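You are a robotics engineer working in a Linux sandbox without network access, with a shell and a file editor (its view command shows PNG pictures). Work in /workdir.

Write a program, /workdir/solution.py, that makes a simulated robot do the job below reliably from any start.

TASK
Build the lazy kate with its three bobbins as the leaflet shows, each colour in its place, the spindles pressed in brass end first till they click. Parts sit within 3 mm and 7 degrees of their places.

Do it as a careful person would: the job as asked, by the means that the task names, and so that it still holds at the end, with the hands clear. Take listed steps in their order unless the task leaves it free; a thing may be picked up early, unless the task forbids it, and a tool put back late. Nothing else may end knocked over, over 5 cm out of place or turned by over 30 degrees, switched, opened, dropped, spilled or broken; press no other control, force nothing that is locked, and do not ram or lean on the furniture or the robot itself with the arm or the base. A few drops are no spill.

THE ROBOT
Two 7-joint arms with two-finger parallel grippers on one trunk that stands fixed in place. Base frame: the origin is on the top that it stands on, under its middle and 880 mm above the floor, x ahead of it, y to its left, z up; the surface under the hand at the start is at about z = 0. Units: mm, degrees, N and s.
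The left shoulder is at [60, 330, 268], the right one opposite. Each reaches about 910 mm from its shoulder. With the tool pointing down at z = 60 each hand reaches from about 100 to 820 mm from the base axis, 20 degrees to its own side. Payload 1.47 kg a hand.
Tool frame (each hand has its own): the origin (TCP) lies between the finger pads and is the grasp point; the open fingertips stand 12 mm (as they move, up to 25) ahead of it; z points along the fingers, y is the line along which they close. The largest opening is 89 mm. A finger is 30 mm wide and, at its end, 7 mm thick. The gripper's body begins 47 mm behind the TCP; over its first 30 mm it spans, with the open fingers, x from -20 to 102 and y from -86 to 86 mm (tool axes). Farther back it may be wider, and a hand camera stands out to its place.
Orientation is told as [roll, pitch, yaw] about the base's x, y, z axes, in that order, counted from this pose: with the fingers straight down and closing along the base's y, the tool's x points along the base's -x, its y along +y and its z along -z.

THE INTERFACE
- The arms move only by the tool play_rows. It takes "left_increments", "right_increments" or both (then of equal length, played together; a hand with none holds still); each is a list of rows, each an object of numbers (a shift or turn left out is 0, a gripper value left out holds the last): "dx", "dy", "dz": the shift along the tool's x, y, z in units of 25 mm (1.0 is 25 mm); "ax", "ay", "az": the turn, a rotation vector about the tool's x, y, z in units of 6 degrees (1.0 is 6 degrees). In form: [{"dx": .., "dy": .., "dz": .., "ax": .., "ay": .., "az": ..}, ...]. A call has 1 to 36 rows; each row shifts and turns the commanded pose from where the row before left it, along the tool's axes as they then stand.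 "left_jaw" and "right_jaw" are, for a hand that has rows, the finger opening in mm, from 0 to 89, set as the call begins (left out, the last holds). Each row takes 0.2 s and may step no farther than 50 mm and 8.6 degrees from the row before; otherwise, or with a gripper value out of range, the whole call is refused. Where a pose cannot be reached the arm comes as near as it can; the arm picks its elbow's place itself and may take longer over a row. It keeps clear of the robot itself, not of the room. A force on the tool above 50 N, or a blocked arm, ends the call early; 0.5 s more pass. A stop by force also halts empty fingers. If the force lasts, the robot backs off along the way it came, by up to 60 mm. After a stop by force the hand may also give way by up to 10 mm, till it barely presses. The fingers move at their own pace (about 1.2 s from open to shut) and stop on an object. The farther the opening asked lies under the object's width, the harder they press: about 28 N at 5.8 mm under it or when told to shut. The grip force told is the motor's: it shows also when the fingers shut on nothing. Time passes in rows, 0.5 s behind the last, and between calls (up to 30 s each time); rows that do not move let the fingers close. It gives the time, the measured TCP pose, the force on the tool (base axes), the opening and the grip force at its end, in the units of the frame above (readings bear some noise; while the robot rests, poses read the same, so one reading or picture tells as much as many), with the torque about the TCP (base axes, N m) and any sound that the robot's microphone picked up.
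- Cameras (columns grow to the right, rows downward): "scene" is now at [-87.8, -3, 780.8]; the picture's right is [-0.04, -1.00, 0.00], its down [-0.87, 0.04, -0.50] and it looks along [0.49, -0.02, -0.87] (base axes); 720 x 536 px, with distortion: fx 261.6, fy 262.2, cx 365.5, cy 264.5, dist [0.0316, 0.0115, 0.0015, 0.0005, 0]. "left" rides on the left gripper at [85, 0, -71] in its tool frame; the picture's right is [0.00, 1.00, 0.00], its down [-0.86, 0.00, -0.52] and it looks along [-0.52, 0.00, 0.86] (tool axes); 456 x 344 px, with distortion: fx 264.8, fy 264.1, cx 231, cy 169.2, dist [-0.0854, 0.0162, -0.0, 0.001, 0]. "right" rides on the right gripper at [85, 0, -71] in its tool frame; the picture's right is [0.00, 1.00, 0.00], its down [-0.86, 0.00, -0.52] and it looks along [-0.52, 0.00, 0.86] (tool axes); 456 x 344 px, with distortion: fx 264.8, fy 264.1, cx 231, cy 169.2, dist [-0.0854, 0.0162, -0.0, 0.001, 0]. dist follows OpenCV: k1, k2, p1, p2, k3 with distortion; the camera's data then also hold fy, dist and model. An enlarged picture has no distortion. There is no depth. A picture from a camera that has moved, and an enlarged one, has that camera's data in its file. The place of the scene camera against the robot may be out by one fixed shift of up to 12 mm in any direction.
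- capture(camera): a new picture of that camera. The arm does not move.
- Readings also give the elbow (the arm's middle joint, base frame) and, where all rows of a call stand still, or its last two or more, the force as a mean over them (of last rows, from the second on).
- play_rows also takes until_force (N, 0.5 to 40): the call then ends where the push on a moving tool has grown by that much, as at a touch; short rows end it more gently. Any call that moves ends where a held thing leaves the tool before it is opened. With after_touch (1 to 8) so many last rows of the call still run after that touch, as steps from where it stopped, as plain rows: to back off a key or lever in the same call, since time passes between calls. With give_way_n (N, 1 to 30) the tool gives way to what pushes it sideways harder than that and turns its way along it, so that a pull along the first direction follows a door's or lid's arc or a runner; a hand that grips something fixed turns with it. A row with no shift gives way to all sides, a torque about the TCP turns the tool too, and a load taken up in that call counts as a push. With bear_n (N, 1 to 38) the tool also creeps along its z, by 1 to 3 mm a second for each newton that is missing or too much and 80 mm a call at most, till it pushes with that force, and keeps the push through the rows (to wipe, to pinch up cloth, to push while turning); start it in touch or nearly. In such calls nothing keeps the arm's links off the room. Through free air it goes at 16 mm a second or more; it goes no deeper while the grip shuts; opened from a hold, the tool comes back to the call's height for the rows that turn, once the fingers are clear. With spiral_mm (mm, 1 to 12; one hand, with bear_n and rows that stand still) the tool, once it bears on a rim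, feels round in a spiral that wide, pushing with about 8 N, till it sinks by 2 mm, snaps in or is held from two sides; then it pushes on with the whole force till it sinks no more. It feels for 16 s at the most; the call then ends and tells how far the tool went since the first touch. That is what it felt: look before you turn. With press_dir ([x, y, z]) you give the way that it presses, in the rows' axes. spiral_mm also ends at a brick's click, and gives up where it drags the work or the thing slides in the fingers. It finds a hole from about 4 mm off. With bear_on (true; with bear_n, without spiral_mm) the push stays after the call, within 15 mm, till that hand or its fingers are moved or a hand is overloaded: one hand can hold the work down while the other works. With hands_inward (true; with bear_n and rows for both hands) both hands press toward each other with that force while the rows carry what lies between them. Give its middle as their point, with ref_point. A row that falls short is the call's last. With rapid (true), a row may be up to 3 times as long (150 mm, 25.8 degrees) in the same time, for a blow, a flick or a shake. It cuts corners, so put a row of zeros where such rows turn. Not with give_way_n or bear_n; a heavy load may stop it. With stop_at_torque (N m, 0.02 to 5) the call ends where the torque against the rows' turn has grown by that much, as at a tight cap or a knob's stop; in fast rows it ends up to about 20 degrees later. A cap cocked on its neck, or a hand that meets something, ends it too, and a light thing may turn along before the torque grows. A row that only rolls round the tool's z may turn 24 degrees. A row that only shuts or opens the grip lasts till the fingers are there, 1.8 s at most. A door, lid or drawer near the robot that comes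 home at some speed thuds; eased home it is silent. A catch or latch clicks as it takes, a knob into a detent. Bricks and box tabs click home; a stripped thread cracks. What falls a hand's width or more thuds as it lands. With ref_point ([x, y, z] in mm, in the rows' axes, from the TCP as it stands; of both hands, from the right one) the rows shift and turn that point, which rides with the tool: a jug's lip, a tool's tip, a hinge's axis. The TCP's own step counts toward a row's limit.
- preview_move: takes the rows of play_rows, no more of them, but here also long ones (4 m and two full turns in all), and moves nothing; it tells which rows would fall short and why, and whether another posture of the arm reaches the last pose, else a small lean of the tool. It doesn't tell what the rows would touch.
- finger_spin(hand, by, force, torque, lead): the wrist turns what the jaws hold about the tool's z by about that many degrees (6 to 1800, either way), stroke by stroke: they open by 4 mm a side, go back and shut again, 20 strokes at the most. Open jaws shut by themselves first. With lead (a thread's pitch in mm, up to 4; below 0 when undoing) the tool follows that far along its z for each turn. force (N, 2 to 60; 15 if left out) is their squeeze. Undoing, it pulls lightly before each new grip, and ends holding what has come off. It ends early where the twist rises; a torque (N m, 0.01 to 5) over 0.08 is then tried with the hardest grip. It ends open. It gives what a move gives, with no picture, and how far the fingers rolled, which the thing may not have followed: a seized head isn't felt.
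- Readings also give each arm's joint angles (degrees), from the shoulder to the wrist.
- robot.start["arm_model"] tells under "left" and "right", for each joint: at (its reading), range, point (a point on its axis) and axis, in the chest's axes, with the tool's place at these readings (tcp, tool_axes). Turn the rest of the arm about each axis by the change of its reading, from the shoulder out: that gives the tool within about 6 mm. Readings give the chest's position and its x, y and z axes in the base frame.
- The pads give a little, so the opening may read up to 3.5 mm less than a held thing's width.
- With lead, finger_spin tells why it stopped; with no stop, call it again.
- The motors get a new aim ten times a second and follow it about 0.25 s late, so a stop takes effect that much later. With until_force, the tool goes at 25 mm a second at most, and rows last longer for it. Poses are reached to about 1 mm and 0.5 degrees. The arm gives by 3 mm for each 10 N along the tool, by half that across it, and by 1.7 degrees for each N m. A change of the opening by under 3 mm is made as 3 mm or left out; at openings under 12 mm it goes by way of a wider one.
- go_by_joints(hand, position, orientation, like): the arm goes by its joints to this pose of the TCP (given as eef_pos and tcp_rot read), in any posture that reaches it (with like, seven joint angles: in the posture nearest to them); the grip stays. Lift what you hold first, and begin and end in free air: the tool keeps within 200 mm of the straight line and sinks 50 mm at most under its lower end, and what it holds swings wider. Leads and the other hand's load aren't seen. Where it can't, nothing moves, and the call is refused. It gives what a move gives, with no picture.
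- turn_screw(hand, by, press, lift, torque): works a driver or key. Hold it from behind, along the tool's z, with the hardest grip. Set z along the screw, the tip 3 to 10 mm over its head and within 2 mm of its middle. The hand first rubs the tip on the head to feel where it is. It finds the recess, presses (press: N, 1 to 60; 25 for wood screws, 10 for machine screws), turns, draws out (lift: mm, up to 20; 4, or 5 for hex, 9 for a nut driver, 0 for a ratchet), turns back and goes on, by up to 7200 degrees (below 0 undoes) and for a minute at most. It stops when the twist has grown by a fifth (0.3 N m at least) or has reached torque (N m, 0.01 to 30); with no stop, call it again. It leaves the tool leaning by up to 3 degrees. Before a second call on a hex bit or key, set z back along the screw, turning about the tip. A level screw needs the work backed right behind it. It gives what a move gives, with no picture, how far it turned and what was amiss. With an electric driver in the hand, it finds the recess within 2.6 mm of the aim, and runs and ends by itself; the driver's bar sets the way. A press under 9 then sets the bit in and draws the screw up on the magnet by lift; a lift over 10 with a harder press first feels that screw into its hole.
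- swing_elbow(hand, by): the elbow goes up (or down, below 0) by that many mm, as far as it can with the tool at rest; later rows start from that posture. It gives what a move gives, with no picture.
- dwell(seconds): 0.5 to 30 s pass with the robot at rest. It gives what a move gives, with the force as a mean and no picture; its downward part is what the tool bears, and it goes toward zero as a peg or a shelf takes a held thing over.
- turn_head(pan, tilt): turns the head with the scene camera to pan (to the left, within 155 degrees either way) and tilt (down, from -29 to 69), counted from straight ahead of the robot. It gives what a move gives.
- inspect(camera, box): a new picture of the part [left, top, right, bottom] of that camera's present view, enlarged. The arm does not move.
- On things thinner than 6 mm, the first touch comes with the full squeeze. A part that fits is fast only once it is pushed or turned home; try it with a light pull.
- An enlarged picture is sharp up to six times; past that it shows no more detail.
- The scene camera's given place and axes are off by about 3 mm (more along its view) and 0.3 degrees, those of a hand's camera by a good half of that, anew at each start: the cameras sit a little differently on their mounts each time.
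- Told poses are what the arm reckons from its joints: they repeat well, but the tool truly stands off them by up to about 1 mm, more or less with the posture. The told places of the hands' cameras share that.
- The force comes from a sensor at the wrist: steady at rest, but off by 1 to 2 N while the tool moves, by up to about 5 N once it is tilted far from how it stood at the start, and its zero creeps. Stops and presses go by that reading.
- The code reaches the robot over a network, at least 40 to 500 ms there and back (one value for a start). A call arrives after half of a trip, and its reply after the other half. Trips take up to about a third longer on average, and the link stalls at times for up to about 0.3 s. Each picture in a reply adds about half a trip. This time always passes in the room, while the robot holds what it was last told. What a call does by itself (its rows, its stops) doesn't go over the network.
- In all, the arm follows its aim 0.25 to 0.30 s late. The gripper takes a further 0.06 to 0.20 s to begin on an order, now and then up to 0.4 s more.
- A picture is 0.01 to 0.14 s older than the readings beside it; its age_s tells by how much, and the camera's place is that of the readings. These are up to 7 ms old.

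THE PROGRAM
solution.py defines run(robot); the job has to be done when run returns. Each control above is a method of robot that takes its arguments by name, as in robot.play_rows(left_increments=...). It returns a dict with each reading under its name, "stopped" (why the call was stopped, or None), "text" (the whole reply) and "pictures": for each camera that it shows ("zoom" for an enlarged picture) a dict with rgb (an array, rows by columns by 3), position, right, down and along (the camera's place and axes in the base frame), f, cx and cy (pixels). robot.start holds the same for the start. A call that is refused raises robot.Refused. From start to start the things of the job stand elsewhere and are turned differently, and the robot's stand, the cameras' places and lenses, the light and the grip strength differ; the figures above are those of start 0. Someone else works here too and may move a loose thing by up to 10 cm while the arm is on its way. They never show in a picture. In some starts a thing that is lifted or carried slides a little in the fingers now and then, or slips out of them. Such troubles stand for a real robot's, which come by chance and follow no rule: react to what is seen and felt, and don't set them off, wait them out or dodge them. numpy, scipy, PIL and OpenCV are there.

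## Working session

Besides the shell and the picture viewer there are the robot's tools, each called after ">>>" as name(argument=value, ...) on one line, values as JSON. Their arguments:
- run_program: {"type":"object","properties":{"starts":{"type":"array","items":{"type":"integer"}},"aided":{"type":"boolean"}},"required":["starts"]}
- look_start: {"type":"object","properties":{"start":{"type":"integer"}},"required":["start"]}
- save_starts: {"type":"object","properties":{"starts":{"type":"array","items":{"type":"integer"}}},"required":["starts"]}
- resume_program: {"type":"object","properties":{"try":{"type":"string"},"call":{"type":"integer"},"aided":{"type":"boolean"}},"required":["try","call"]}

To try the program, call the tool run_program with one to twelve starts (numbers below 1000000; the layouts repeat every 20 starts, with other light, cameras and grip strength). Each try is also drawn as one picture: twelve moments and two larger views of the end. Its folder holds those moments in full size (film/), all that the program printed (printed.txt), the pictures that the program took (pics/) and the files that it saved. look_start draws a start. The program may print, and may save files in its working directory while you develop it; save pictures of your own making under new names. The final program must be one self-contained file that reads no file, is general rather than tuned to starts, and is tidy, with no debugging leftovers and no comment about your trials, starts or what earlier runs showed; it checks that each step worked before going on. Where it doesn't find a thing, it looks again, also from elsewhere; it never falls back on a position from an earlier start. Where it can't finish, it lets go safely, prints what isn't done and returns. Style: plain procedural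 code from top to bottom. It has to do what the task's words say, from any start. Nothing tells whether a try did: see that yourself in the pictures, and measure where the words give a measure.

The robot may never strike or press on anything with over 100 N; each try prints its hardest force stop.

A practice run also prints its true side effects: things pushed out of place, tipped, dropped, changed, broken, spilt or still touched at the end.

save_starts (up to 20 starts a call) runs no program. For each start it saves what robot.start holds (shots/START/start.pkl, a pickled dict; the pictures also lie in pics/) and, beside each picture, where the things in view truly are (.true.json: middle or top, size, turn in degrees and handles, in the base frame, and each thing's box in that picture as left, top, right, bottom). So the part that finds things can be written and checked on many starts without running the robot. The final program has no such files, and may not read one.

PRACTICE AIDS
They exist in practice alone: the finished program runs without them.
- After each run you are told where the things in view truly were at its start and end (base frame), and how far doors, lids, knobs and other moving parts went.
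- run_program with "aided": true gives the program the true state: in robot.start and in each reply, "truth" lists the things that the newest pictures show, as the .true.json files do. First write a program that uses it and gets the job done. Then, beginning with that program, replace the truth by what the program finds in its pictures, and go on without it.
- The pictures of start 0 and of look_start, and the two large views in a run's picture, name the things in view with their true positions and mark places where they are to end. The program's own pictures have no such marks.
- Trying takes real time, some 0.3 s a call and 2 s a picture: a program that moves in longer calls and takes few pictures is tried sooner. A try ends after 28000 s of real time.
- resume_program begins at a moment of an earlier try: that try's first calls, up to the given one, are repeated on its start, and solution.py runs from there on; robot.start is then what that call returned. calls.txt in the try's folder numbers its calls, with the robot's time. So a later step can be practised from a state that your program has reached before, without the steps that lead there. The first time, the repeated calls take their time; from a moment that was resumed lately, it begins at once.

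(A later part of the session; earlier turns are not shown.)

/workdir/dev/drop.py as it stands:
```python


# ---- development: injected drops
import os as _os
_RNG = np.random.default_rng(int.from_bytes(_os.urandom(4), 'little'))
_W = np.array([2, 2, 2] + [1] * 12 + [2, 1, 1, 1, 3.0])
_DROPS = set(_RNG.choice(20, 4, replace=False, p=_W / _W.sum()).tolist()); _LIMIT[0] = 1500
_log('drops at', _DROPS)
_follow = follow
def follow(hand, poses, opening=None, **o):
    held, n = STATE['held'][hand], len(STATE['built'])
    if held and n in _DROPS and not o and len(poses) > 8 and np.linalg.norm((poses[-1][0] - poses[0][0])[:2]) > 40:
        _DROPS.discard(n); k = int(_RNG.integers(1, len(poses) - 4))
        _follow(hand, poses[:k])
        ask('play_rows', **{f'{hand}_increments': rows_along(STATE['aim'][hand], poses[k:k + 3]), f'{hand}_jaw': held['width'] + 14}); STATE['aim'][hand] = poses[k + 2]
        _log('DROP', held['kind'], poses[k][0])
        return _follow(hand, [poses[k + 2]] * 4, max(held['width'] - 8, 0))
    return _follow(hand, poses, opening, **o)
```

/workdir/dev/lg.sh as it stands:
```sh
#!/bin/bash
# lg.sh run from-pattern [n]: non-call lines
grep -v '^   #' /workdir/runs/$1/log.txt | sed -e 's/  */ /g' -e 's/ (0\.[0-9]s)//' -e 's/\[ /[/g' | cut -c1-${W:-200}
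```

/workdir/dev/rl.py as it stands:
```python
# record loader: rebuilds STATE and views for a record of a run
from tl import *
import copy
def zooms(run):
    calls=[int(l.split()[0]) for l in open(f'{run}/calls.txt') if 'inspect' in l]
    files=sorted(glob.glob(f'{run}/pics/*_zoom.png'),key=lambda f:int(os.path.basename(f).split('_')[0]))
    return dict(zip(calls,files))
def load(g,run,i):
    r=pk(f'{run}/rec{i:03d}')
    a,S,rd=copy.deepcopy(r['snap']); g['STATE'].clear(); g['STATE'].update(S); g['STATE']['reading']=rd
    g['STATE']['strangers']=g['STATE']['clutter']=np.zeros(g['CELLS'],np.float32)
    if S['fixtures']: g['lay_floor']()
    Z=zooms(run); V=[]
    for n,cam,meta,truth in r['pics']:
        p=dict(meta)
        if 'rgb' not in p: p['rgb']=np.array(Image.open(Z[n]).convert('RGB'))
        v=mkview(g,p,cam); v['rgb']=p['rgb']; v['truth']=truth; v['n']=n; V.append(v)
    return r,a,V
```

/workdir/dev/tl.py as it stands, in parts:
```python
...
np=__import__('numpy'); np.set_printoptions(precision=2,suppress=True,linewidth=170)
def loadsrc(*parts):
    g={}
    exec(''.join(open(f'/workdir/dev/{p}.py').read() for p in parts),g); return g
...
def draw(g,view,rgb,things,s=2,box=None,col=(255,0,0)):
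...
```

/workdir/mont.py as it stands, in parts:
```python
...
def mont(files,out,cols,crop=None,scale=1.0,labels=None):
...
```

>>> run_program(starts=[161,162,163,164,165,166,168,169], aided=true)

```text
start 161: the program ran to its end; ended at 545 s after 228 calls; force stops 0; side effects: none; picture: runs/021_start161/film.png
truly, at the start (base frame, mm): felt brake pad middle [365.0, 65.0, 16.0], turned -90.0 degrees; bobbin pulley middle [355.0, 243.0, 20.0], turned -90.0 degrees; bobbin core middle [417.0, 226.0, 52.0], turned 31.0 degrees; bobbin end disc middle [341.0, -454.0, 18.0], turned 85.0 degrees; spindle knob middle [274.0, 281.0, 26.0], turned -138.0 degrees; felt brake pad middle [285.0, 173.0, 16.0], turned 109.0 degrees; bobbin pulley middle [404.0, 363.0, 20.0], turned -17.0 degrees; bobbin core middle [193.0, 145.0, 52.0], turned 152.0 degrees; bobbin end disc middle [381.0, -304.0, 18.0], turned 77.0 degrees; spindle knob middle [204.0, -238.0, 26.0], turned 31.0 degrees; felt brake pad middle [346.0, -52.0, 16.0], turned -70.0 degrees; bobbin pulley middle [355.0, 155.0, 20.0], turned -90.0 degrees; bobbin core middle [353.0, 22.0, 52.0], turned -81.0 degrees; bobbin end disc middle [355.0, -225.0, 18.0], turned -90.0 degrees; spindle knob middle [245.0, -392.0, 26.0], turned -18.0 degrees; top bar middle [435.0, -15.0, 17.0], turned -90.0 degrees
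truly, at the end (base frame, mm): felt brake pad middle [365.0, 65.0, 16.0], turned -90.0 degrees; bobbin pulley middle [355.0, 243.0, 20.0], turned -90.0 degrees; bobbin core middle [417.0, 226.0, 52.0], turned 31.0 degrees; bobbin end disc middle [341.0, -454.0, 18.0], turned 85.0 degrees; spindle knob middle [274.0, 281.0, 26.0], turned -139.0 degrees; felt brake pad middle [285.0, 173.0, 16.0], turned 109.0 degrees; bobbin pulley middle [404.0, 363.0, 20.0], turned -17.0 degrees; bobbin core middle [193.0, 145.0, 52.0], turned 152.0 degrees; bobbin end disc middle [381.0, -304.0, 18.0], turned 77.0 degrees; spindle knob middle [204.0, -238.0, 26.0], turned 31.0 degrees; felt brake pad middle [346.0, -52.0, 16.0], turned -70.0 degrees; bobbin pulley middle [355.0, 155.0, 20.0], turned -90.0 degrees; bobbin core middle [353.0, 22.0, 52.0], turned -81.0 degrees; bobbin end disc middle [356.0, -226.0, 18.0], turned -90.0 degrees; spindle knob middle [245.0, -392.0, 26.0], turned -18.0 degrees; top bar middle [435.0, -15.0, 17.0], turned -90.0 degrees
the spindle slipped out of the fingers
the spindle isn't in its place
the fingers didn't get the spindle
the spindle isn't where it was
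the fingers didn't get the spindle
the spindle isn't where it was
the spindle isn't where it was
the spindle isn't where it was
Not built in: spindle, pad, pad, pad, teal pulley, orange pulley, purple pulley, teal core, orange core, purple core, teal disc, orange disc, purple disc, bar, knob, knob, knob, post

start 162: the program ran to its end; ended at 1373 s after 1068 calls; force stops 0; side effects: none; picture: runs/021_start162/film.png
truly, at the start (base frame, mm): felt brake pad middle [210.0, 124.0, 16.0], turned -97.0 degrees; bobbin pulley middle [310.0, 246.0, 20.0], turned -89.0 degrees; bobbin core middle [431.0, 338.0, 52.0], turned 170.0 degrees; bobbin end disc middle [371.0, -419.0, 18.0], turned -136.0 degrees; spindle knob middle [360.0, 390.0, 26.0], turned -140.0 degrees; felt brake pad middle [363.0, -76.0, 16.0], turned -88.0 degrees; bobbin pulley middle [298.0, 363.0, 20.0], turned -174.0 degrees; bobbin core middle [381.0, 268.0, 52.0], turned -75.0 degrees; bobbin end disc middle [384.0, -295.0, 18.0], turned -93.0 degrees; spindle knob middle [420.0, 122.0, 26.0], turned 74.0 degrees; felt brake pad middle [337.0, -208.0, 16.0], turned 50.0 degrees; bobbin pulley middle [334.0, 149.0, 20.0], turned 162.0 degrees; bobbin core middle [234.0, 173.0, 52.0], turned -46.0 degrees; bobbin end disc middle [282.0, -347.0, 18.0], turned -96.0 degrees; spindle knob middle [199.0, -237.0, 26.0], turned 56.0 degrees; top bar middle [435.0, -15.0, 17.0], turned -90.0 degrees
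truly, at the end (base frame, mm): bobbin pulley middle [265.0, 51.0, 54.0], turned -52.0 degrees; bobbin core middle [265.0, 50.0, 97.0], turned 170.0 degrees; bobbin end disc middle [265.0, 50.0, 137.0], turned -135.0 degrees; spindle knob middle [265.0, -34.0, 174.0], turned -143.0 degrees; felt brake pad middle [265.0, -119.0, 42.0], turned 14.0 degrees; bobbin pulley middle [265.0, -35.0, 54.0], turned -175.0 degrees; bobbin core middle [265.0, -35.0, 97.0], turned -81.0 degrees; bobbin end disc middle [266.0, -34.0, 137.0], turned -143.0 degrees; spindle knob middle [265.0, 51.0, 174.0], turned 69.0 degrees; felt brake pad middle [266.0, -34.0, 42.0], turned 14.0 degrees; bobbin pulley middle [266.0, -120.0, 54.0], turned 165.0 degrees; bobbin core middle [266.0, -120.0, 97.0], turned -48.0 degrees; bobbin end disc middle [266.0, -120.0, 137.0], turned -96.0 degrees; spindle knob middle [199.0, -237.0, 26.0], turned 56.0 degrees; top bar middle [266.0, -34.0, 155.0], turned -90.0 degrees; yarn guide post middle [435.0, -340.0, 74.0], turned -90.0 degrees
the spindle slipped out of the fingers
the spindle isn't in its place
the left hand didn't get the spindle from the other
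the fingers didn't get the pad
the pad slipped out of the fingers
the pad isn't in its place
the pulley slipped out of the fingers
the pulley isn't in its place
the knob slipped out of the fingers
the knob isn't in its place
the fingers didn't get the knob
the knob is seen differently from each side
the knob is seen differently from each side
the knob is seen differently from each side
the knob is seen differently from each side
the knob is seen differently from each side
the knob is seen differently from each side
the knob is seen differently from each side
Not built in: knob, post

start 163: the program ran to its end; ended at 1003 s after 574 calls; force stops 0; side effects: none; picture: runs/021_start163/film.png
truly, at the start (base frame, mm): felt brake pad middle [272.0, 329.0, 16.0], turned 105.0 degrees; bobbin pulley middle [271.0, 232.0, 20.0], turned -155.0 degrees; bobbin core middle [222.0, 105.0, 52.0], turned 154.0 degrees; bobbin end disc middle [350.0, -554.0, 6.0], turned 106.0 degrees; spindle knob middle [375.0, 45.0, 26.0], turned -58.0 degrees; felt brake pad middle [375.0, -13.0, 16.0], turned 51.0 degrees; bobbin pulley middle [364.0, 347.0, 20.0], turned 0.0 degrees; bobbin core middle [527.0, 24.0, 10.0], turned 85.0 degrees; bobbin end disc middle [399.0, -446.0, 18.0], turned 1.0 degrees; spindle knob middle [350.0, -271.0, 26.0], turned -77.0 degrees; felt brake pad middle [344.0, -129.0, 16.0], turned 13.0 degrees; bobbin pulley middle [365.0, 188.0, 20.0], turned -138.0 degrees; bobbin core middle [433.0, 71.0, 52.0], turned -163.0 degrees; bobbin end disc middle [215.0, -288.0, 18.0], turned 144.0 degrees; spindle knob middle [292.0, -327.0, 26.0], turned 69.0 degrees; top bar middle [435.0, -65.0, 17.0], turned -90.0 degrees
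truly, at the end (base frame, mm): bobbin pulley middle [265.0, 0.0, 54.0], turned -151.0 degrees; bobbin core middle [265.0, 0.0, 97.0], turned 152.0 degrees; bobbin end disc middle [265.0, 0.0, 137.0], turned 127.0 degrees; spindle knob middle [265.0, 0.0, 174.0], turned -56.0 degrees; felt brake pad middle [265.0, 0.0, 42.0], turned 31.0 degrees; bobbin pulley middle [265.0, -85.0, 54.0], turned -29.0 degrees; bobbin core middle [265.0, -85.0, 97.0], turned -6.0 degrees; bobbin end disc middle [265.0, -85.0, 137.0], turned -70.0 degrees; spindle knob middle [326.0, -144.0, 23.0], turned -8.0 degrees; felt brake pad middle [264.0, -85.0, 42.0], turned -42.0 degrees; bobbin pulley middle [265.0, -170.0, 54.0], turned 173.0 degrees; bobbin core middle [265.0, -169.0, 97.0], turned -164.0 degrees; bobbin end disc middle [265.0, -169.0, 137.0], turned 144.0 degrees; spindle knob middle [265.0, -85.0, 174.0], turned 52.0 degrees; top bar middle [265.0, -85.0, 155.0], turned -90.0 degrees; yarn guide post middle [435.0, -390.0, 74.0], turned -90.0 degrees
the spindle slipped out of the fingers
the spindle isn't in its place
the hand finds no room or doesn't reach
the spindle is seen differently from each side
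the pad slipped out of the fingers
the pad isn't in its place
the pulley slipped out of the fingers
the pulley isn't in its place
the knob slipped out of the fingers
the knob isn't in its place
the hand finds no room or doesn't reach
there was no room to grip the knob
there was no room to grip the knob
there was no room to grip the knob
there was no room to grip the knob
there was no room to grip the knob
there was no room to grip the knob
Not built in: knob, post

start 164: the program ran to its end; ended at 350 s after 175 calls; force stops 0; side effects: none; picture: runs/021_start164/film.png
truly, at the start (base frame, mm): felt brake pad middle [357.0, 72.0, 16.0], turned 77.0 degrees; bobbin pulley middle [298.0, 398.0, 20.0], turned -56.0 degrees; bobbin core middle [282.0, 118.0, 52.0], turned 20.0 degrees; bobbin end disc middle [310.0, -460.0, 18.0], turned 131.0 degrees; spindle knob middle [295.0, 264.0, 26.0], turned 3.0 degrees; felt brake pad middle [337.0, 286.0, 16.0], turned 0.0 degrees; bobbin pulley middle [274.0, 194.0, 20.0], turned -169.0 degrees; bobbin core middle [334.0, -136.0, 52.0], turned 12.0 degrees; bobbin end disc middle [310.0, -321.0, 18.0], turned -5.0 degrees; spindle knob middle [395.0, -166.0, 26.0], turned -25.0 degrees; felt brake pad middle [229.0, -195.0, 16.0], turned 18.0 degrees; bobbin pulley middle [374.0, 162.0, 20.0], turned -78.0 degrees; bobbin core middle [439.0, 325.0, 52.0], turned 47.0 degrees; bobbin end disc middle [355.0, -225.0, 18.0], turned -90.0 degrees; spindle knob middle [188.0, -242.0, 26.0], turned -96.0 degrees; top bar middle [435.0, -15.0, 17.0], turned -90.0 degrees
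truly, at the end (base frame, mm): felt brake pad middle [357.0, 72.0, 16.0], turned 77.0 degrees; bobbin pulley middle [298.0, 398.0, 20.0], turned -56.0 degrees; bobbin core middle [246.0, 322.0, 52.0], turned 0.0 degrees; bobbin end disc middle [310.0, -460.0, 18.0], turned 131.0 degrees; spindle knob middle [295.0, 264.0, 26.0], turned 3.0 degrees; felt brake pad middle [337.0, 286.0, 16.0], turned 0.0 degrees; bobbin pulley middle [274.0, 194.0, 20.0], turned -169.0 degrees; bobbin core middle [389.0, -65.0, 22.0], turned 36.0 degrees; bobbin end disc middle [310.0, -321.0, 18.0], turned -5.0 degrees; spindle knob middle [395.0, -166.0, 26.0], turned -25.0 degrees; felt brake pad middle [229.0, -195.0, 16.0], turned 18.0 degrees; bobbin pulley middle [374.0, 162.0, 20.0], turned -78.0 degrees; bobbin core middle [439.0, 325.0, 52.0], turned 47.0 degrees; bobbin end disc middle [355.0, -225.0, 18.0], turned -90.0 degrees; spindle knob middle [188.0, -242.0, 26.0], turned -96.0 degrees; top bar middle [435.0, -15.0, 17.0], turned -90.0 degrees
the spindle slipped out of the fingers
the spindle isn't in its place
the spindle isn't in its place
there was no room to grip the spindle
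there was no room to grip the spindle
there was no room to grip the spindle
there was no room to grip the spindle
there was no room to grip the spindle
Not built in: spindle, spindle, pad, pad, pad, teal pulley, orange pulley, purple pulley, teal core, orange core, purple core, teal disc, orange disc, purple disc, bar, knob, knob, knob, post

start 165: the program ran to its end; ended at 455 s after 240 calls; force stops 0; side effects: none; picture: runs/021_start165/film.png
truly, at the start (base frame, mm): felt brake pad middle [283.0, 221.0, 16.0], turned -97.0 degrees; bobbin pulley middle [355.0, 243.0, 20.0], turned -90.0 degrees; bobbin core middle [299.0, 401.0, 52.0], turned -98.0 degrees; bobbin end disc middle [299.0, -412.0, 18.0], turned 59.0 degrees; spindle knob middle [295.0, 348.0, 26.0], turned -47.0 degrees; felt brake pad middle [365.0, 0.0, 16.0], turned -90.0 degrees; bobbin pulley middle [424.0, 326.0, 20.0], turned -160.0 degrees; bobbin core middle [365.0, 51.0, 52.0], turned -3.0 degrees; bobbin end disc middle [288.0, -313.0, 18.0], turned 115.0 degrees; spindle knob middle [208.0, -197.0, 26.0], turned 158.0 degrees; felt brake pad middle [365.0, -65.0, 16.0], turned -90.0 degrees; bobbin pulley middle [347.0, 157.0, 20.0], turned -177.0 degrees; bobbin core middle [416.0, 247.0, 52.0], turned -44.0 degrees; bobbin end disc middle [355.0, -225.0, 18.0], turned -90.0 degrees; spindle knob middle [255.0, -215.0, 26.0], turned -57.0 degrees; top bar middle [435.0, -15.0, 17.0], turned -90.0 degrees
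truly, at the end (base frame, mm): felt brake pad middle [283.0, 221.0, 16.0], turned -97.0 degrees; bobbin pulley middle [355.0, 243.0, 20.0], turned -90.0 degrees; bobbin core middle [299.0, 401.0, 52.0], turned -98.0 degrees; bobbin end disc middle [299.0, -412.0, 18.0], turned 59.0 degrees; spindle knob middle [295.0, 348.0, 26.0], turned -46.0 degrees; felt brake pad middle [365.0, 0.0, 16.0], turned -90.0 degrees; bobbin pulley middle [424.0, 326.0, 20.0], turned -160.0 degrees; bobbin core middle [365.0, 51.0, 52.0], turned -3.0 degrees; bobbin end disc middle [288.0, -313.0, 18.0], turned 115.0 degrees; spindle knob middle [208.0, -197.0, 26.0], turned 158.0 degrees; felt brake pad middle [365.0, -65.0, 16.0], turned -90.0 degrees; bobbin pulley middle [347.0, 157.0, 20.0], turned -177.0 degrees; bobbin core middle [416.0, 247.0, 52.0], turned -44.0 degrees; bobbin end disc middle [355.0, -225.0, 18.0], turned -90.0 degrees; spindle knob middle [255.0, -215.0, 26.0], turned -57.0 degrees; top bar middle [435.0, -15.0, 17.0], turned -90.0 degrees
the spindle slipped out of the fingers
the spindle isn't in its place
the spindle slipped out of the fingers
the spindle isn't in its place
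the spindle doesn't go in
the fingers didn't get the spindle
the spindle isn't where it was
the fingers didn't get the spindle
there was no room to grip the spindle
the spindle isn't where it was
Not built in: spindle, spindle, pad, pad, pad, teal pulley, orange pulley, purple pulley, teal core, orange core, purple core, teal disc, orange disc, purple disc, bar, knob, knob, knob, post

start 166: the program ran to its end; ended at 303 s after 200 calls; force stops 0; side effects: pressed on outlet post with the arm or base; picture: runs/021_start166/film.png
truly, at the start (base frame, mm): felt brake pad middle [176.0, 241.0, 16.0], turned 170.0 degrees; bobbin pulley middle [355.0, 343.0, 20.0], turned -90.0 degrees; bobbin core middle [370.0, 400.0, 52.0], turned -176.0 degrees; bobbin end disc middle [329.0, -317.0, 18.0], turned 45.0 degrees; felt brake pad middle [365.0, 100.0, 16.0], turned -90.0 degrees; bobbin pulley middle [397.0, 478.0, 20.0], turned -165.0 degrees; bobbin core middle [283.0, 358.0, 52.0], turned -33.0 degrees; bobbin end disc middle [327.0, -192.0, 18.0], turned -30.0 degrees; spindle knob middle [338.0, -10.0, 26.0], turned -172.0 degrees; felt brake pad middle [365.0, 35.0, 16.0], turned -90.0 degrees; bobbin pulley middle [355.0, 255.0, 20.0], turned -90.0 degrees; bobbin core middle [263.0, 274.0, 52.0], turned 99.0 degrees; bobbin end disc middle [433.0, -338.0, 18.0], turned -91.0 degrees; spindle knob middle [202.0, -99.0, 26.0], turned -83.0 degrees; top bar middle [435.0, 85.0, 17.0], turned -90.0 degrees; yarn guide post middle [435.0, -240.0, 74.0], turned -90.0 degrees
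truly, at the end (base frame, mm): felt brake pad middle [176.0, 241.0, 16.0], turned 170.0 degrees; bobbin pulley middle [355.0, 343.0, 20.0], turned -90.0 degrees; bobbin core middle [370.0, 400.0, 52.0], turned -176.0 degrees; bobbin end disc middle [329.0, -317.0, 18.0], turned 45.0 degrees; spindle knob middle [276.0, 405.0, 26.0], turned -151.0 degrees; felt brake pad middle [265.0, 151.0, 42.0], turned -93.0 degrees; bobbin pulley middle [397.0, 478.0, 20.0], turned -165.0 degrees; bobbin core middle [283.0, 358.0, 52.0], turned -33.0 degrees; bobbin end disc middle [327.0, -192.0, 18.0], turned -30.0 degrees; spindle knob middle [338.0, -10.0, 26.0], turned -172.0 degrees; felt brake pad middle [266.0, 66.0, 42.0], turned -68.0 degrees; bobbin pulley middle [355.0, 255.0, 20.0], turned -90.0 degrees; bobbin core middle [263.0, 274.0, 52.0], turned 99.0 degrees; bobbin end disc middle [433.0, -338.0, 18.0], turned -91.0 degrees; spindle knob middle [202.0, -99.0, 26.0], turned -83.0 degrees; top bar middle [435.0, 85.0, 17.0], turned -90.0 degrees
the right hand was stopped on its way
the right hand was stopped on its way
the right hand was stopped on its way
the right hand was stopped on its way
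the right hand was stopped on its way
the right hand was stopped on its way
the right hand was stopped on its way
Not built in: pad, teal pulley, orange pulley, purple pulley, teal core, orange core, purple core, teal disc, orange disc, purple disc, bar, knob, knob, knob, post

start 168: the program ran to its end; ended at 900 s after 555 calls; force stops 0; side effects: none; picture: runs/021_start168/film.png
truly, at the start (base frame, mm): felt brake pad middle [233.0, 131.0, 16.0], turned 9.0 degrees; bobbin pulley middle [269.0, 215.0, 20.0], turned -110.0 degrees; bobbin core middle [383.0, -58.0, 52.0], turned 127.0 degrees; bobbin end disc middle [337.0, -450.0, 18.0], turned 78.0 degrees; spindle knob middle [386.0, 220.0, 26.0], turned -28.0 degrees; felt brake pad middle [368.0, 83.0, 16.0], turned -15.0 degrees; bobbin pulley middle [343.0, 299.0, 20.0], turned 94.0 degrees; bobbin core middle [444.0, 281.0, 52.0], turned -142.0 degrees; bobbin end disc middle [288.0, -288.0, 18.0], turned -80.0 degrees; spindle knob middle [453.0, -155.0, 26.0], turned 9.0 degrees; felt brake pad middle [398.0, -279.0, 16.0], turned -95.0 degrees; bobbin pulley middle [355.0, 155.0, 20.0], turned -90.0 degrees; bobbin core middle [283.0, 340.0, 52.0], turned 67.0 degrees; bobbin end disc middle [376.0, -170.0, 18.0], turned 169.0 degrees; spindle knob middle [383.0, -364.0, 26.0], turned 11.0 degrees; top bar middle [435.0, -15.0, 17.0], turned -90.0 degrees
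truly, at the end (base frame, mm): bobbin pulley middle [265.0, 51.0, 54.0], turned -102.0 degrees; bobbin core middle [265.0, 51.0, 97.0], turned 130.0 degrees; bobbin end disc middle [265.0, 51.0, 137.0], turned 78.0 degrees; spindle knob middle [265.0, 51.0, 174.0], turned -7.0 degrees; felt brake pad middle [266.0, -34.0, 42.0], turned 3.0 degrees; bobbin pulley middle [265.0, -34.0, 54.0], turned 168.0 degrees; bobbin core middle [266.0, -34.0, 97.0], turned -145.0 degrees; bobbin end disc middle [266.0, -34.0, 137.0], turned -80.0 degrees; spindle knob middle [266.0, -119.0, 174.0], turned 55.0 degrees; bobbin pulley middle [266.0, -119.0, 54.0], turned -91.0 degrees; bobbin core middle [266.0, -119.0, 97.0], turned 66.0 degrees; bobbin end disc middle [266.0, -119.0, 137.0], turned 170.0 degrees; spindle knob middle [265.0, -34.0, 174.0], turned -37.0 degrees; top bar middle [266.0, -34.0, 155.0], turned -90.0 degrees; yarn guide post middle [202.0, -35.0, 80.0], turned -90.0 degrees; steel spindle middle [265.0, 51.0, 100.0], turned -90.0 degrees
the pulley slipped out of the fingers
the pulley isn't in its place
the core slipped out of the fingers
the core isn't in its place
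the bar slipped out of the fingers
the bar isn't in its place
the knob slipped out of the fingers
the knob isn't in its place
The lazy kate is built.

start 169: the program ran to its end; ended at 957 s after 549 calls; force stops 0; side effects: none; picture: runs/021_start169/film.png
truly, at the start (base frame, mm): felt brake pad middle [429.0, 273.0, 16.0], turned -151.0 degrees; bobbin pulley middle [352.0, 360.0, 20.0], turned 84.0 degrees; bobbin core middle [427.0, 334.0, 52.0], turned 81.0 degrees; bobbin end disc middle [288.0, -329.0, 18.0], turned -44.0 degrees; spindle knob middle [234.0, 220.0, 26.0], turned 154.0 degrees; felt brake pad middle [365.0, 100.0, 16.0], turned -90.0 degrees; bobbin pulley middle [395.0, 512.0, 18.0], turned -84.0 degrees; bobbin core middle [412.0, 389.0, 52.0], turned -65.0 degrees; bobbin end disc middle [276.0, -245.0, 18.0], turned 91.0 degrees; spindle knob middle [286.0, -162.0, 26.0], turned 57.0 degrees; felt brake pad middle [347.0, -10.0, 16.0], turned -45.0 degrees; bobbin pulley middle [308.0, 275.0, 20.0], turned 103.0 degrees; bobbin core middle [292.0, 339.0, 52.0], turned -35.0 degrees; bobbin end disc middle [182.0, -137.0, 18.0], turned -30.0 degrees; spindle knob middle [356.0, -138.0, 26.0], turned -120.0 degrees; top bar middle [425.0, 117.0, 17.0], turned 85.0 degrees
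truly, at the end (base frame, mm): felt brake pad middle [266.0, -19.0, 42.0], turned -130.0 degrees; bobbin pulley middle [265.0, 151.0, 54.0], turned 158.0 degrees; bobbin core middle [265.0, 152.0, 97.0], turned 82.0 degrees; bobbin end disc middle [265.0, 151.0, 137.0], turned -44.0 degrees; spindle knob middle [265.0, 151.0, 174.0], turned -53.0 degrees; felt brake pad middle [264.0, 151.0, 42.0], turned -64.0 degrees; bobbin pulley middle [265.0, 66.0, 54.0], turned -62.0 degrees; bobbin core middle [265.0, 66.0, 97.0], turned -65.0 degrees; bobbin end disc middle [265.0, 66.0, 137.0], turned 91.0 degrees; spindle knob middle [265.0, -19.0, 174.0], turned 54.0 degrees; bobbin pulley middle [265.0, -19.0, 54.0], turned 108.0 degrees; bobbin core middle [265.0, -19.0, 97.0], turned -35.0 degrees; bobbin end disc middle [265.0, -19.0, 137.0], turned -30.0 degrees; spindle knob middle [265.0, 66.0, 174.0], turned -129.0 degrees; top bar middle [265.0, 66.0, 155.0], turned 90.0 degrees; yarn guide post middle [202.0, 66.0, 80.0], turned -90.0 degrees
the spindle slipped out of the fingers
the spindle isn't in its place
the spindle slipped out of the fingers
the spindle isn't in its place
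the pad slipped out of the fingers
the pad isn't in its place
the pulley is seen differently from each side
the pulley slipped out of the fingers
the pulley isn't in its place
The lazy kate is built.
```

```bash
cd /workdir
grep -m1 -B9 -A5 "stopped on its way" runs/021_start166/log.txt | sed 's/  */ /g' | cut -c1-260; echo;  W=150 dev/lg.sh 021_start162 | tail -34 | head -18; grep preview runs/021_start162/log.txt | tail -3 | cut -c1-250
```

```text
 #139 t=228.6 l n=1 p=[264.9 65.2 162.4] r=[-0.6, 0.8, 63.1] F=[0.3, -0.1, -0.2] w=40.0 heard: thud
 #140 t=230.1 l n=4 p=[264.8 65.3 228.3] r=[-0.7, 0.8, 63.2] F=[0.3, 0.0, -0.2] w=40.0 
seen_height[22] #140 (0.1s): 2.835360375022823 pad [264.9 64.6 42. ] tilt 0.0 q=0.00 | err [-1.1 -1.4 0. ] true tilt 0
=== JOB pad None [264.8 -20.4 42. ] t=230.1 wall=548
 #142 t=232.3 l n=4 p=[264.2 65.3 295.5] r=[-0.6, 0.8, 63.2] F=[0.3, 0.0, -0.4] w=40.0 
 #143 t=235.2 go_by_joints 
 #144 preview right hand would fall short: row 1, 2, 3 (row 1: joint 7 at its end (1 is at the shoulder); short by 12.0 mm and 1.0 degrees; another posture of the arm reaches the last pose)
first_in_reach[23] #141 (0.1s): right [ 496.5 -637.5 33.7] lean,yaw [-0. 30. 0.] -180 cost 46.0 open 48 rise None
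 #146 t=239.9 r n=26 p=[ 397.4 -495.7 269.9] r=[-14.4, 1.2, -84.3] F=[0.3, 0.2, 0.4] w=47.7 stopped in row 14 (right hand): the arm was blocked (forearm on someth the right forearm leant on something, up to 42 N hardest press of base, trunk or arm so far: 39 N
!! the right hand was stopped on its way
 #147 t=241.0 r n=2 p=[ 397.3 -495.3 294.9] r=[-14.3, 1.2, -84.3] F=[0.6, 0.0, 0.3] w=47.7 hardest press of base, trunk or arm so far: 39 N stops so far: 1
 #148 t=242.9 go_by_joints 
survey[23] #148 (0.5s): missing [] odd pad [ 485.8 -637.5 15. ] tilt 52.3 q=0.62 | err [ 219.8 -703.5 -27. ] true tilt 0
 #152 preview right hand would fall short: row 1, 2, 3 (row 1: joint 7 at its end (1 is at the shoulder); short by 12.0 mm and 1.0 degrees; another posture of the arm reaches the last pose)
first_in_reach[24] #151 (0.1s): right [ 496.5 -637.5 33.7] lean,yaw [-0. 30. 0.] -180 cost 46.0 open 48 rise None

!! the knob is seen differently from each side
survey[130] #862: missing [] odd 
first_in_reach[131] #865: left [199.6 -236.9 37.9] lean,yaw [0. -0. 0.] 0 cost 3.7 open 40 rise None
look_closely[131] #878: knob [199.8 -236.7 25.5] tilt 0.0 q=0.80 | err [0.8 0.3 -0.5] true tilt 0
first_in_reach[132] #879: left [199.8 -236.7 37.9] lean,yaw [0. -0. 0.] 0 cost -0.3 open 40 rise None
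look_closely[132] #894: knob [199.7 -236.9 25.5] tilt 0.0 q=0.81 | err [0.7 0.1 -0.5] true tilt 0
first_in_reach[133] #895: left [199.7 -236.9 37.9] lean,yaw [0. -0. 0.] 0 cost -0.3 open 40 rise None
look_closely[133] #910: knob [199.8 -236.9 25.5] tilt 0.0 q=0.82 | err [0.8 0.1 -0.5] true tilt 0
first_in_reach[134] #911: left [199.8 -236.9 37.9] lean,yaw [0. -0. 0.] 0 cost -0.3 open 40 rise None
look_closely[134] #926: knob [199.8 -237.1 25.5] tilt 0.0 q=0.81 | err [0.8 -0.1 -0.5] true tilt 0
!! the knob is seen differently from each side
survey[135] #929: missing [] odd 
first_in_reach[136] #932: left [199.8 -237.1 37.9] lean,yaw [0. -0. 0.] 0 cost 3.7 open 40 rise None
look_closely[136] #945: knob [199.8 -237. 25.5] tilt 0.0 q=0.82 | err [0.8 -0. -0.5] true tilt 0
first_in_reach[137] #946: left [199.8 -237. 37.9] lean,yaw [0. -0. 0.] 0 cost -0.3 open 40 rise None
look_closely[137] #961: knob [199.9 -237.1 25.5] tilt 0.0 q=0.83 | err [0.9 -0.1 -0.5] true tilt 0
first_in_reach[138] #962: left [199.9 -237.1 37.9] lean,yaw [0. -0. 0.] 0 cost -0.3 open 40 rise None
look_closely[138] #977: knob [199.9 -237. 25.5] tilt 0.0 q=0.83 | err [0.9 0. -0.5] true tilt 0
   #1057 preview right hand would fall short: row 11 (row 11: joint 2, 4 at its end (1 is at the shoulder); short by 11.0 mm and 0.0 degrees; another posture of the arm reaches the last pose)
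   #1058 preview left hand would fall short: row 3, 4 (row 3: the arm would meet the other arm; short by 86.0 mm and 0.0 degrees; another posture of the arm reaches the last pose)
   #1059 preview left hand would fall short: row 3, 4 (row 3: the arm would meet the other arm; short by 107.0 mm and 0.0 degrees; no clear posture reaches the last pose from here; it does with the tool turned by [-14
```

View /workdir/runs/021_start166/film.png

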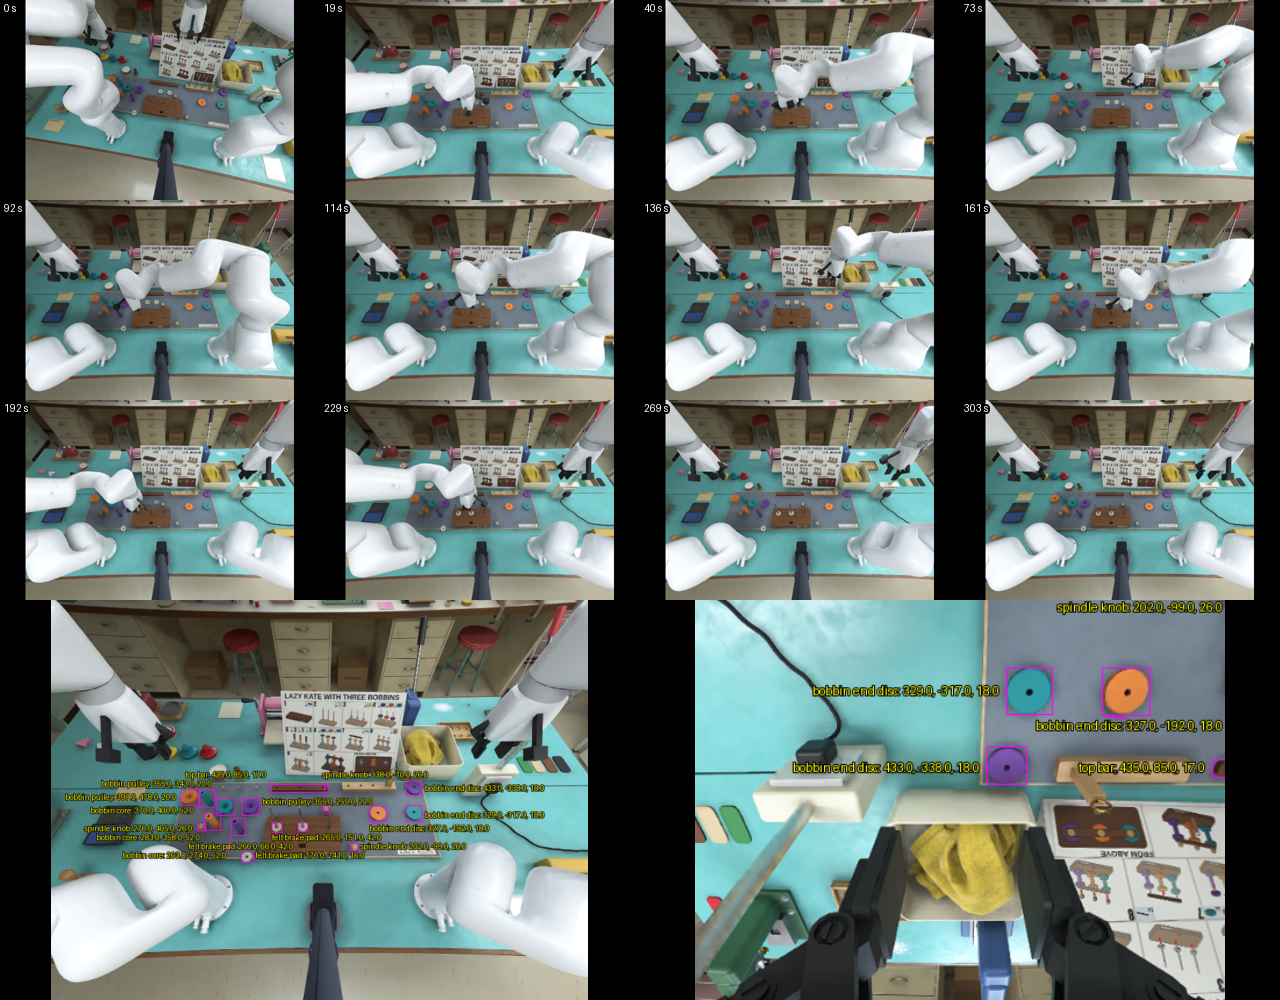

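```bash
cd /workdir && grep -m1 ^survey runs/021_start166/log.txt | cut -c1-300; for s in 161 164 165; do echo == $s; W=175 dev/lg.sh 021_start$s | sed -n '/^DROP/,$p' | sed 's/lean,yaw//;s/first_in_reach/plan/' | head -$([ $s = 165 ] && echo 62 || echo 26); done
```

```text
survey[1] #24 (13.3s): missing [] odd pad  [ 485.8 -637.5   15. ] tilt 52.3 q=0.62 | err [ 120.8 -672.5   -1. ] true tilt 0
== 161
DROP spindle [337.3 -190.2 212.8]
!! the spindle slipped out of the fingers
seen_height[11] #88: None spindle [265.2 -120.4 100. ] tilt 0.0 q=0.00
!! the spindle isn't in its place
survey[12] #91 (13.7s): missing [('spindle', None)] odd 
search_with_hands[13] #94 (11.9s): None
plan[13] #107: left [448.6 692.5 25.9]  [-0. -0. 0.] 89 cost 5.0 open 24 rise None
look_closely[13] #109 (3.3s): spindle [455.4 716.1 4. ] tilt 90.0 q=0.31
plan[14] #111: left [455.4 702.1 25.9]  [0. -0. 0.] 90 cost 5.0 open 24 rise None
!! the fingers didn't get the spindle
survey[14] #118 (16.3s): missing [('spindle', None)] odd 
search_with_hands[15] #121 (11.0s): None
plan[15] #134: left [448.7 678.8 25.9]  [-0. -0. 0.] 89 cost 5.0 open 24 rise None
look_closely[15] #136 (2.8s): raised
!! the spindle isn't where it was
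survey[16] #140 (16.5s): missing [('spindle', None)] odd 
search_with_hands[17] #143 (12.2s): None
plan[17] #156: left [449. 676.5 25.9]  [-0. -0. 0.] 89 cost 5.0 open 24 rise None
look_closely[17] #158 (2.7s): spindle [455.2 707.7 4. ] tilt 90.0 q=0.31
plan[18] #160: left [455.2 693.7 25.9]  [0. -0. 0.] 90 cost 5.0 open 24 rise None
look_closely[18] #162 (4.1s): spindle [455.9 716.7 4. ] tilt 90.0 q=0.32
plan[19] #164: left [455.9 702.7 25.9]  [0. -0. 0.] 90 cost 5.0 open 24 rise None
!! the fingers didn't get the spindle
survey[19] #171 (15.6s): missing [] odd spindle [371.8 -88. 44.5] tilt 66.0 q=0.33
plan[20] #174: right [388. -99.8 58.7]  [11.7 16.2 -0. ] -216 cost 18.2 open 24 rise None
look_closely[20] #176 (5.1s): spindle [371.3 -76.2 15.8] tilt 90.0 q=0.40
== 164
DROP spindle [264.7 -35.3 222.2]
!! the spindle slipped out of the fingers
seen_height[7] #65: None spindle [264.4 -34.9 100. ] tilt 0.0 q=0.00
!! the spindle isn't in its place
survey[8] #68 (4.0s): missing [] odd pulley teal [296.7 396.5 20. ] tilt 0.0 q=0.33 | err [-1.3 -1.5 0. ] true tilt 0; spindle [230.3 33.3 42. ] tilt 90.0 q=0.52
plan[9] #71: right [432. -282.1 130. ]  [0.1 -0.2 0. ] -60 cost -10.7 open 24 rise None
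look_closely[9] #73: spindle [434.2 -284.3 94. ] tilt 0.6 q=0.48
plan[10] #74: right [434.2 -284.7 130. ]  [0.2 -0.3 0. ] -57 cost -15.6 open 24 rise None
plan[10] #78: right [264.5 -35. 137. ]  [-0.4 -0.3 0. ] -57 cost 0.1 open None rise 0.0
check_grip[10] #82: spindle [264.3 -36.7 134.6] tilt 0.2 q=0.36 grip [-0.8 -1.2 37. ] up [-0.4 0.1]
sight_hole[11] #84: touch=False offset [0.5 0.5 0. ] grip [-0.6 -1.2 37. ] up [-0.4 0.1]
sight_hole[12] #88: touch=True offset [1.1 0.3 0. ] grip [-0.6 -0. 40.3] up [-0.4 0.1]
sight_hole[13] #92: touch=True offset [0.2 0.7 0. ] grip [-2.6 -0.9 35.2] up [-0.4 0.1]
sight_hole[14] #98: touch=True offset [-0.2 1.4 0. ] grip [-4.1 -0.6 35.2] up [-0.4 0.1]
check_grip[15] #103: spindle [267.5 -36.8 134.3] tilt 1.6 q=0.48 grip [-6.5 -1. 35.2] up [1.2 -0.1]
sight_hole[16] #105: touch=False offset [0.7 0.7 0. ] grip [-5.8 -1.2 35.2] up [1.2 -0.1]
sight_hole[17] #110: touch=True offset [0.7 -1.2 0. ] grip [-6.9 -1.2 42.8] up [1.2 -0.1]
sight_hole[18] #115: touch=True offset [0. 0. 0.] grip [-8.4 -0.8 42.7] up [1.2 -0.1]
sight_hole[19] #119: touch=True offset [-1.1 2.8 0. ] grip [-7.9 -0.4 42.7] up [1.2 -0.1]
press_in[20] #123: True
seen_height[20] #140: None spindle [264.4 -34.9 100. ] tilt 0.0 q=0.00
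!! the spindle isn't in its place
survey[21] #143 (14.5s): missing [('spindle', None)] odd pulley teal [296.7 396.5 20. ] tilt 0.0 q=0.33 | err [-1.3 -1.5 0. ] true tilt 0; core orange [387.8 -64.3 22.9] tilt 
plan[22] #146: left [281.2 117.4 88. ]  [0. -0. 0.] 40 cost -10.7 open 38 rise None
look_closely[22] #148: core teal [281.7 118.2 52. ] tilt 0.0 q=0.69 | err [-0.3 0.2 0. ] true tilt 0
plan[23] #149: left [281.7 118.2 88. ]  [0. -0. 0.] 40 cost -15.5 open 38 rise None
== 165
DROP spindle [425. -180.3 213.8]
!! the spindle slipped out of the fingers
seen_height[3] #42: None spindle [264.5 50.8 100. ] tilt 0.0 q=0.00
!! the spindle isn't in its place
survey[4] #45 (9.7s): missing [] odd spindle [354.9 -129.4 16. ] tilt 90.0 q=0.33
plan[5] #48: right [363.6 -140.4 37.9]  [0. -0. 0.] -232 cost 17.2 open 24 rise None
look_closely[5] #50: spindle [358.2 -131.8 16. ] tilt 90.0 q=0.49
plan[6] #51: right [362. -136.5 37.9]  [0. -0. 0.] -231 cost 13.3 open 24 rise None
check_grip[6] #56: spindle [370.8 -0.4 329. ] tilt 45.7 q=0.34 grip [-7.1 0.5 21.3] up [-57.3 -0.1]
hand_over[7] #55: left
plan[7] #63: left [265.1 51.8 135.9]  [0.1 -0.1 0. ] 60 cost 0.6 open None rise 0.0
check_grip[7] #65: spindle [265. 53.3 132.7] tilt 0.9 q=0.43 grip [-0.2 0.2 35.9] up [0.7 -0.3]
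sight_hole[8] #67: touch=False offset [0.2 -0. 0. ] grip [-0.2 0.2 35.9] up [0.7 -0.3]
press_in[9] #71: True
seen_height[9] #78: 0.026258760832277517 spindle [264.5 50.8 100. ] tilt 0.0 q=0.00
=== JOB spindle None [264.6 -34.2 100. ] t=163.9 wall=328
plan[10] #79: right [430.8 -234.9 130. ]  [0. -0.1 0. ] -60 cost -10.7 open 24 rise None
look_closely[10] #83: spindle [434.2 -239. 94. ] tilt 0.7 q=0.52
plan[11] #84: right [434.5 -239.3 130. ]  [-0.1 0.1 0. ] -63 cost -15.6 open 24 rise None
plan[11] #88: right [264.6 -34.1 137. ]  [-0.6 -0.3 0. ] -63 cost 0.1 open None rise 0.0
!! the spindle slipped out of the fingers
seen_height[11] #93: None spindle [264.6 -34.2 100. ] tilt 0.0 q=0.00
!! the spindle isn't in its place
survey[12] #96 (4.7s): missing [] odd spindle [226.9 34.6 42. ] tilt 90.0 q=0.47
plan[13] #99: right [431. -279.3 130. ]  [0. -0.1 0. ] -60 cost -10.7 open 24 rise None
look_closely[13] #101: spindle [434.1 -283.9 94. ] tilt 0.7 q=0.47
plan[14] #102: right [434.4 -284.3 130. ]  [-0. 0. 0.] -57 cost -15.7 open 24 rise None
plan[14] #106: right [264.2 -33.5 135.8]  [-0.5 -0.3 0. ] -57 cost 0.1 open None rise 0.0
check_grip[14] #108: spindle [266. -35.2 133.9] tilt 0.6 q=0.50 grip [-2.2 0.1 35.8] up [0.2 0.1]
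sight_hole[15] #110: touch=False offset [-0.3 -0.5 0. ] grip [-2. 0. 35.8] up [0.2 0.1]
sight_hole[16] #117: touch=True offset [-0.1 -0.4 0. ] grip [-1.5 0.3 43.5] up [0.2 0.1]
sight_hole[17] #124: touch=True offset [-0. -0. 0.] grip [-1.9 0.1 43.6] up [0.2 0.1]
sight_hole[18] #128: touch=True offset [-0. -0. 0.] grip [-1.6 -0.1 43.5] up [0.2 0.1]
check_grip[19] #134: spindle [268.5 -38.2 133.9] tilt 0.6 q=0.50 grip [-5.1 0.1 43.5] up [0.8 0.3]
sight_hole[20] #136: touch=False offset [-0.2 -0.5 0. ] grip [-5.8 -0. 43.5] up [0.8 0.3]
sight_hole[21] #140: touch=True offset [0.5 1.5 0. ] grip [-6.1 0.2 43.6] up [0.8 0.3]
sight_hole[22] #145: touch=True offset [-1.2 0. 0. ] grip [-6. 0. 43.2] up [0.8 0.3]
sight_hole[23] #149: touch=True offset [-0.1 -1.9 0. ] grip [-6. 0.8 43.2] up [0.8 0.3]
check_grip[24] #154: spindle [262.6 -37.3 134.3] tilt 0.3 q=0.52 grip [-6.7 0.3 43.2] up [1.1 0.2]
sight_hole[25] #156: touch=False offset [-0.4 -0.5 0. ] grip [-7. -0.1 43.2] up [1.1 0.2]
sight_hole[26] #163: touch=True offset [-2. 1.2 0. ] grip [-7.1 -0.1 43.3] up [1.1 0.2]
sight_hole[27] #168: touch=True offset [1.3 -1.6 0. ] grip [-7.6 -0. 43.4] up [1.1 0.2]
sight_hole[28] #174: touch=True offset [0.4 -0.9 0. ] grip [-7.5 -0.1 43.2] up [1.1 0.2]
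!! the spindle doesn't go in
put_down[29] #176: None
survey[29] #181 (10.6s): missing [] odd spindle [226.9 34.6 42. ] tilt 90.0 q=0.47; spindle [368.2 -498. 4. ] tilt 90.0 q=0.35
plan[30] #184: right [370.2 -492.3 26. ]  [0. 0. -0.] -109 cost 31.2 open 16 rise None
look_closely[30] #186: spindle [364.2 -496.6 4. ] tilt 90.0 q=0.53
plan[31] #187: right [365.5 -490.7 26. ]  [0. 0. -0.] -102 cost 25.0 open 16 rise None
!! the fingers didn't get the spindle
survey[31] #194 (17.1s): missing [] odd spindle [226.9 34.6 42. ] tilt 90.0 q=0.47; spindle [376.5 580.7 32. ] tilt 66.5 q=0.34
plan[32] #197: left [367.5 549. 46.3]  [34.6 2.7 -0. ] 61 cost 5.8 open 24 rise None
look_closely[32] #199 (2.1s): spindle [455. 700.4 4. ] tilt 90.0 q=0.32
plan[33] #201: left [455.4 686.4 25.9]  [0. -0. 0.] 92 cost 5.7 open 24 rise None
look_closely[33] #203 (2.2s): raised
!! the spindle isn't where it was
survey[34] #207 (8.1s): missing [] odd spindle [226.9 34.6 42. ] tilt 90.0 q=0.47; spindle [368.2 -498. 4. ] tilt 90.0 q=0.35
plan[35] #210: right [370.2 -492.3 26. ]  [0. 0. -0.] -109 cost 31.2 open 16 rise None
look_closely[35] #212: spindle [364.4 -496.1 4. ] tilt 90.0 q=0.54
plan[36] #213: right [365.7 -490.2 26. ]  [0. 0. -0.] -102 cost 25.0 open 16 rise None
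!! the fingers didn't get the spindle
survey[36] #220 (8.7s): missing [] odd spindle [226.9 34.6 42. ] tilt 90.0 q=0.47; spindle [368.3 -497.6 4. ] tilt 90.0 q=0.35
```

```bash
cd /workdir/dev && cat > u14.py <<'E'
# crop of survey pictures about a point: u14.py run:idx:x,y[,r] ...
from rl import *
import cv2
g=loadsrc('p1','p2','p3','p4','p5'); ims=[];L=[]
for arg in sys.argv[1:]:
    run,i,xy=arg.split(':'); run=glob.glob(f'/workdir/runs/{run}')[0]; q=list(map(float,xy.split(','))); P=np.array([q[0],q[1],25.]); rad=q[2] if len(q)>2 else 120
    r,a,V=load(g,run,int(i))
    v=min(V,key=lambda v:np.linalg.norm(g['project'](v,P[None])[0]-np.array(v['rgb'].shape[1::-1])/2))
    im=draw(g,v,v['rgb'],r['after'][2] if os.environ.get('D') else [],s=2); c=g['project'](v,P[None])[0]*2; R=rad*g['pixels_per_mm'](v,P)*2
    ims.append(cv2.warpAffine(im,np.array([[1,0,R-c[0]],[0,1,R-c[1]]])*430/2/R,(430,430))); L.append(arg)
mont(ims,'/workdir/m1.png',3,labels=L)
E
grep '^survey' ../runs/021_start163/log.txt | tail -7 | head -2 | cut -c1-200; python3 u14.py '021*161:12:370,-76' '021*164:8:240,10' '021*165:12:240,10' '021*165:29:364,-470' '021*166:1:190,241,70' "021*163:$(grep '^survey' ../runs/021_start163/log.txt | tail -1 | sed 's/survey.\([0-9]*\).*/\1/'):326,-144,90"
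```

```text
survey[103] #552 (0.6s): missing [] odd knob  [ 327.  -144.    24.1] tilt 90.0 q=0.63 | err [1.  0.  1.1] true tilt 89
survey[104] #555 (0.6s): missing [] odd knob  [ 327.  -144.    24.1] tilt 90.0 q=0.63 | err [1.  0.  1.1] true tilt 89
```

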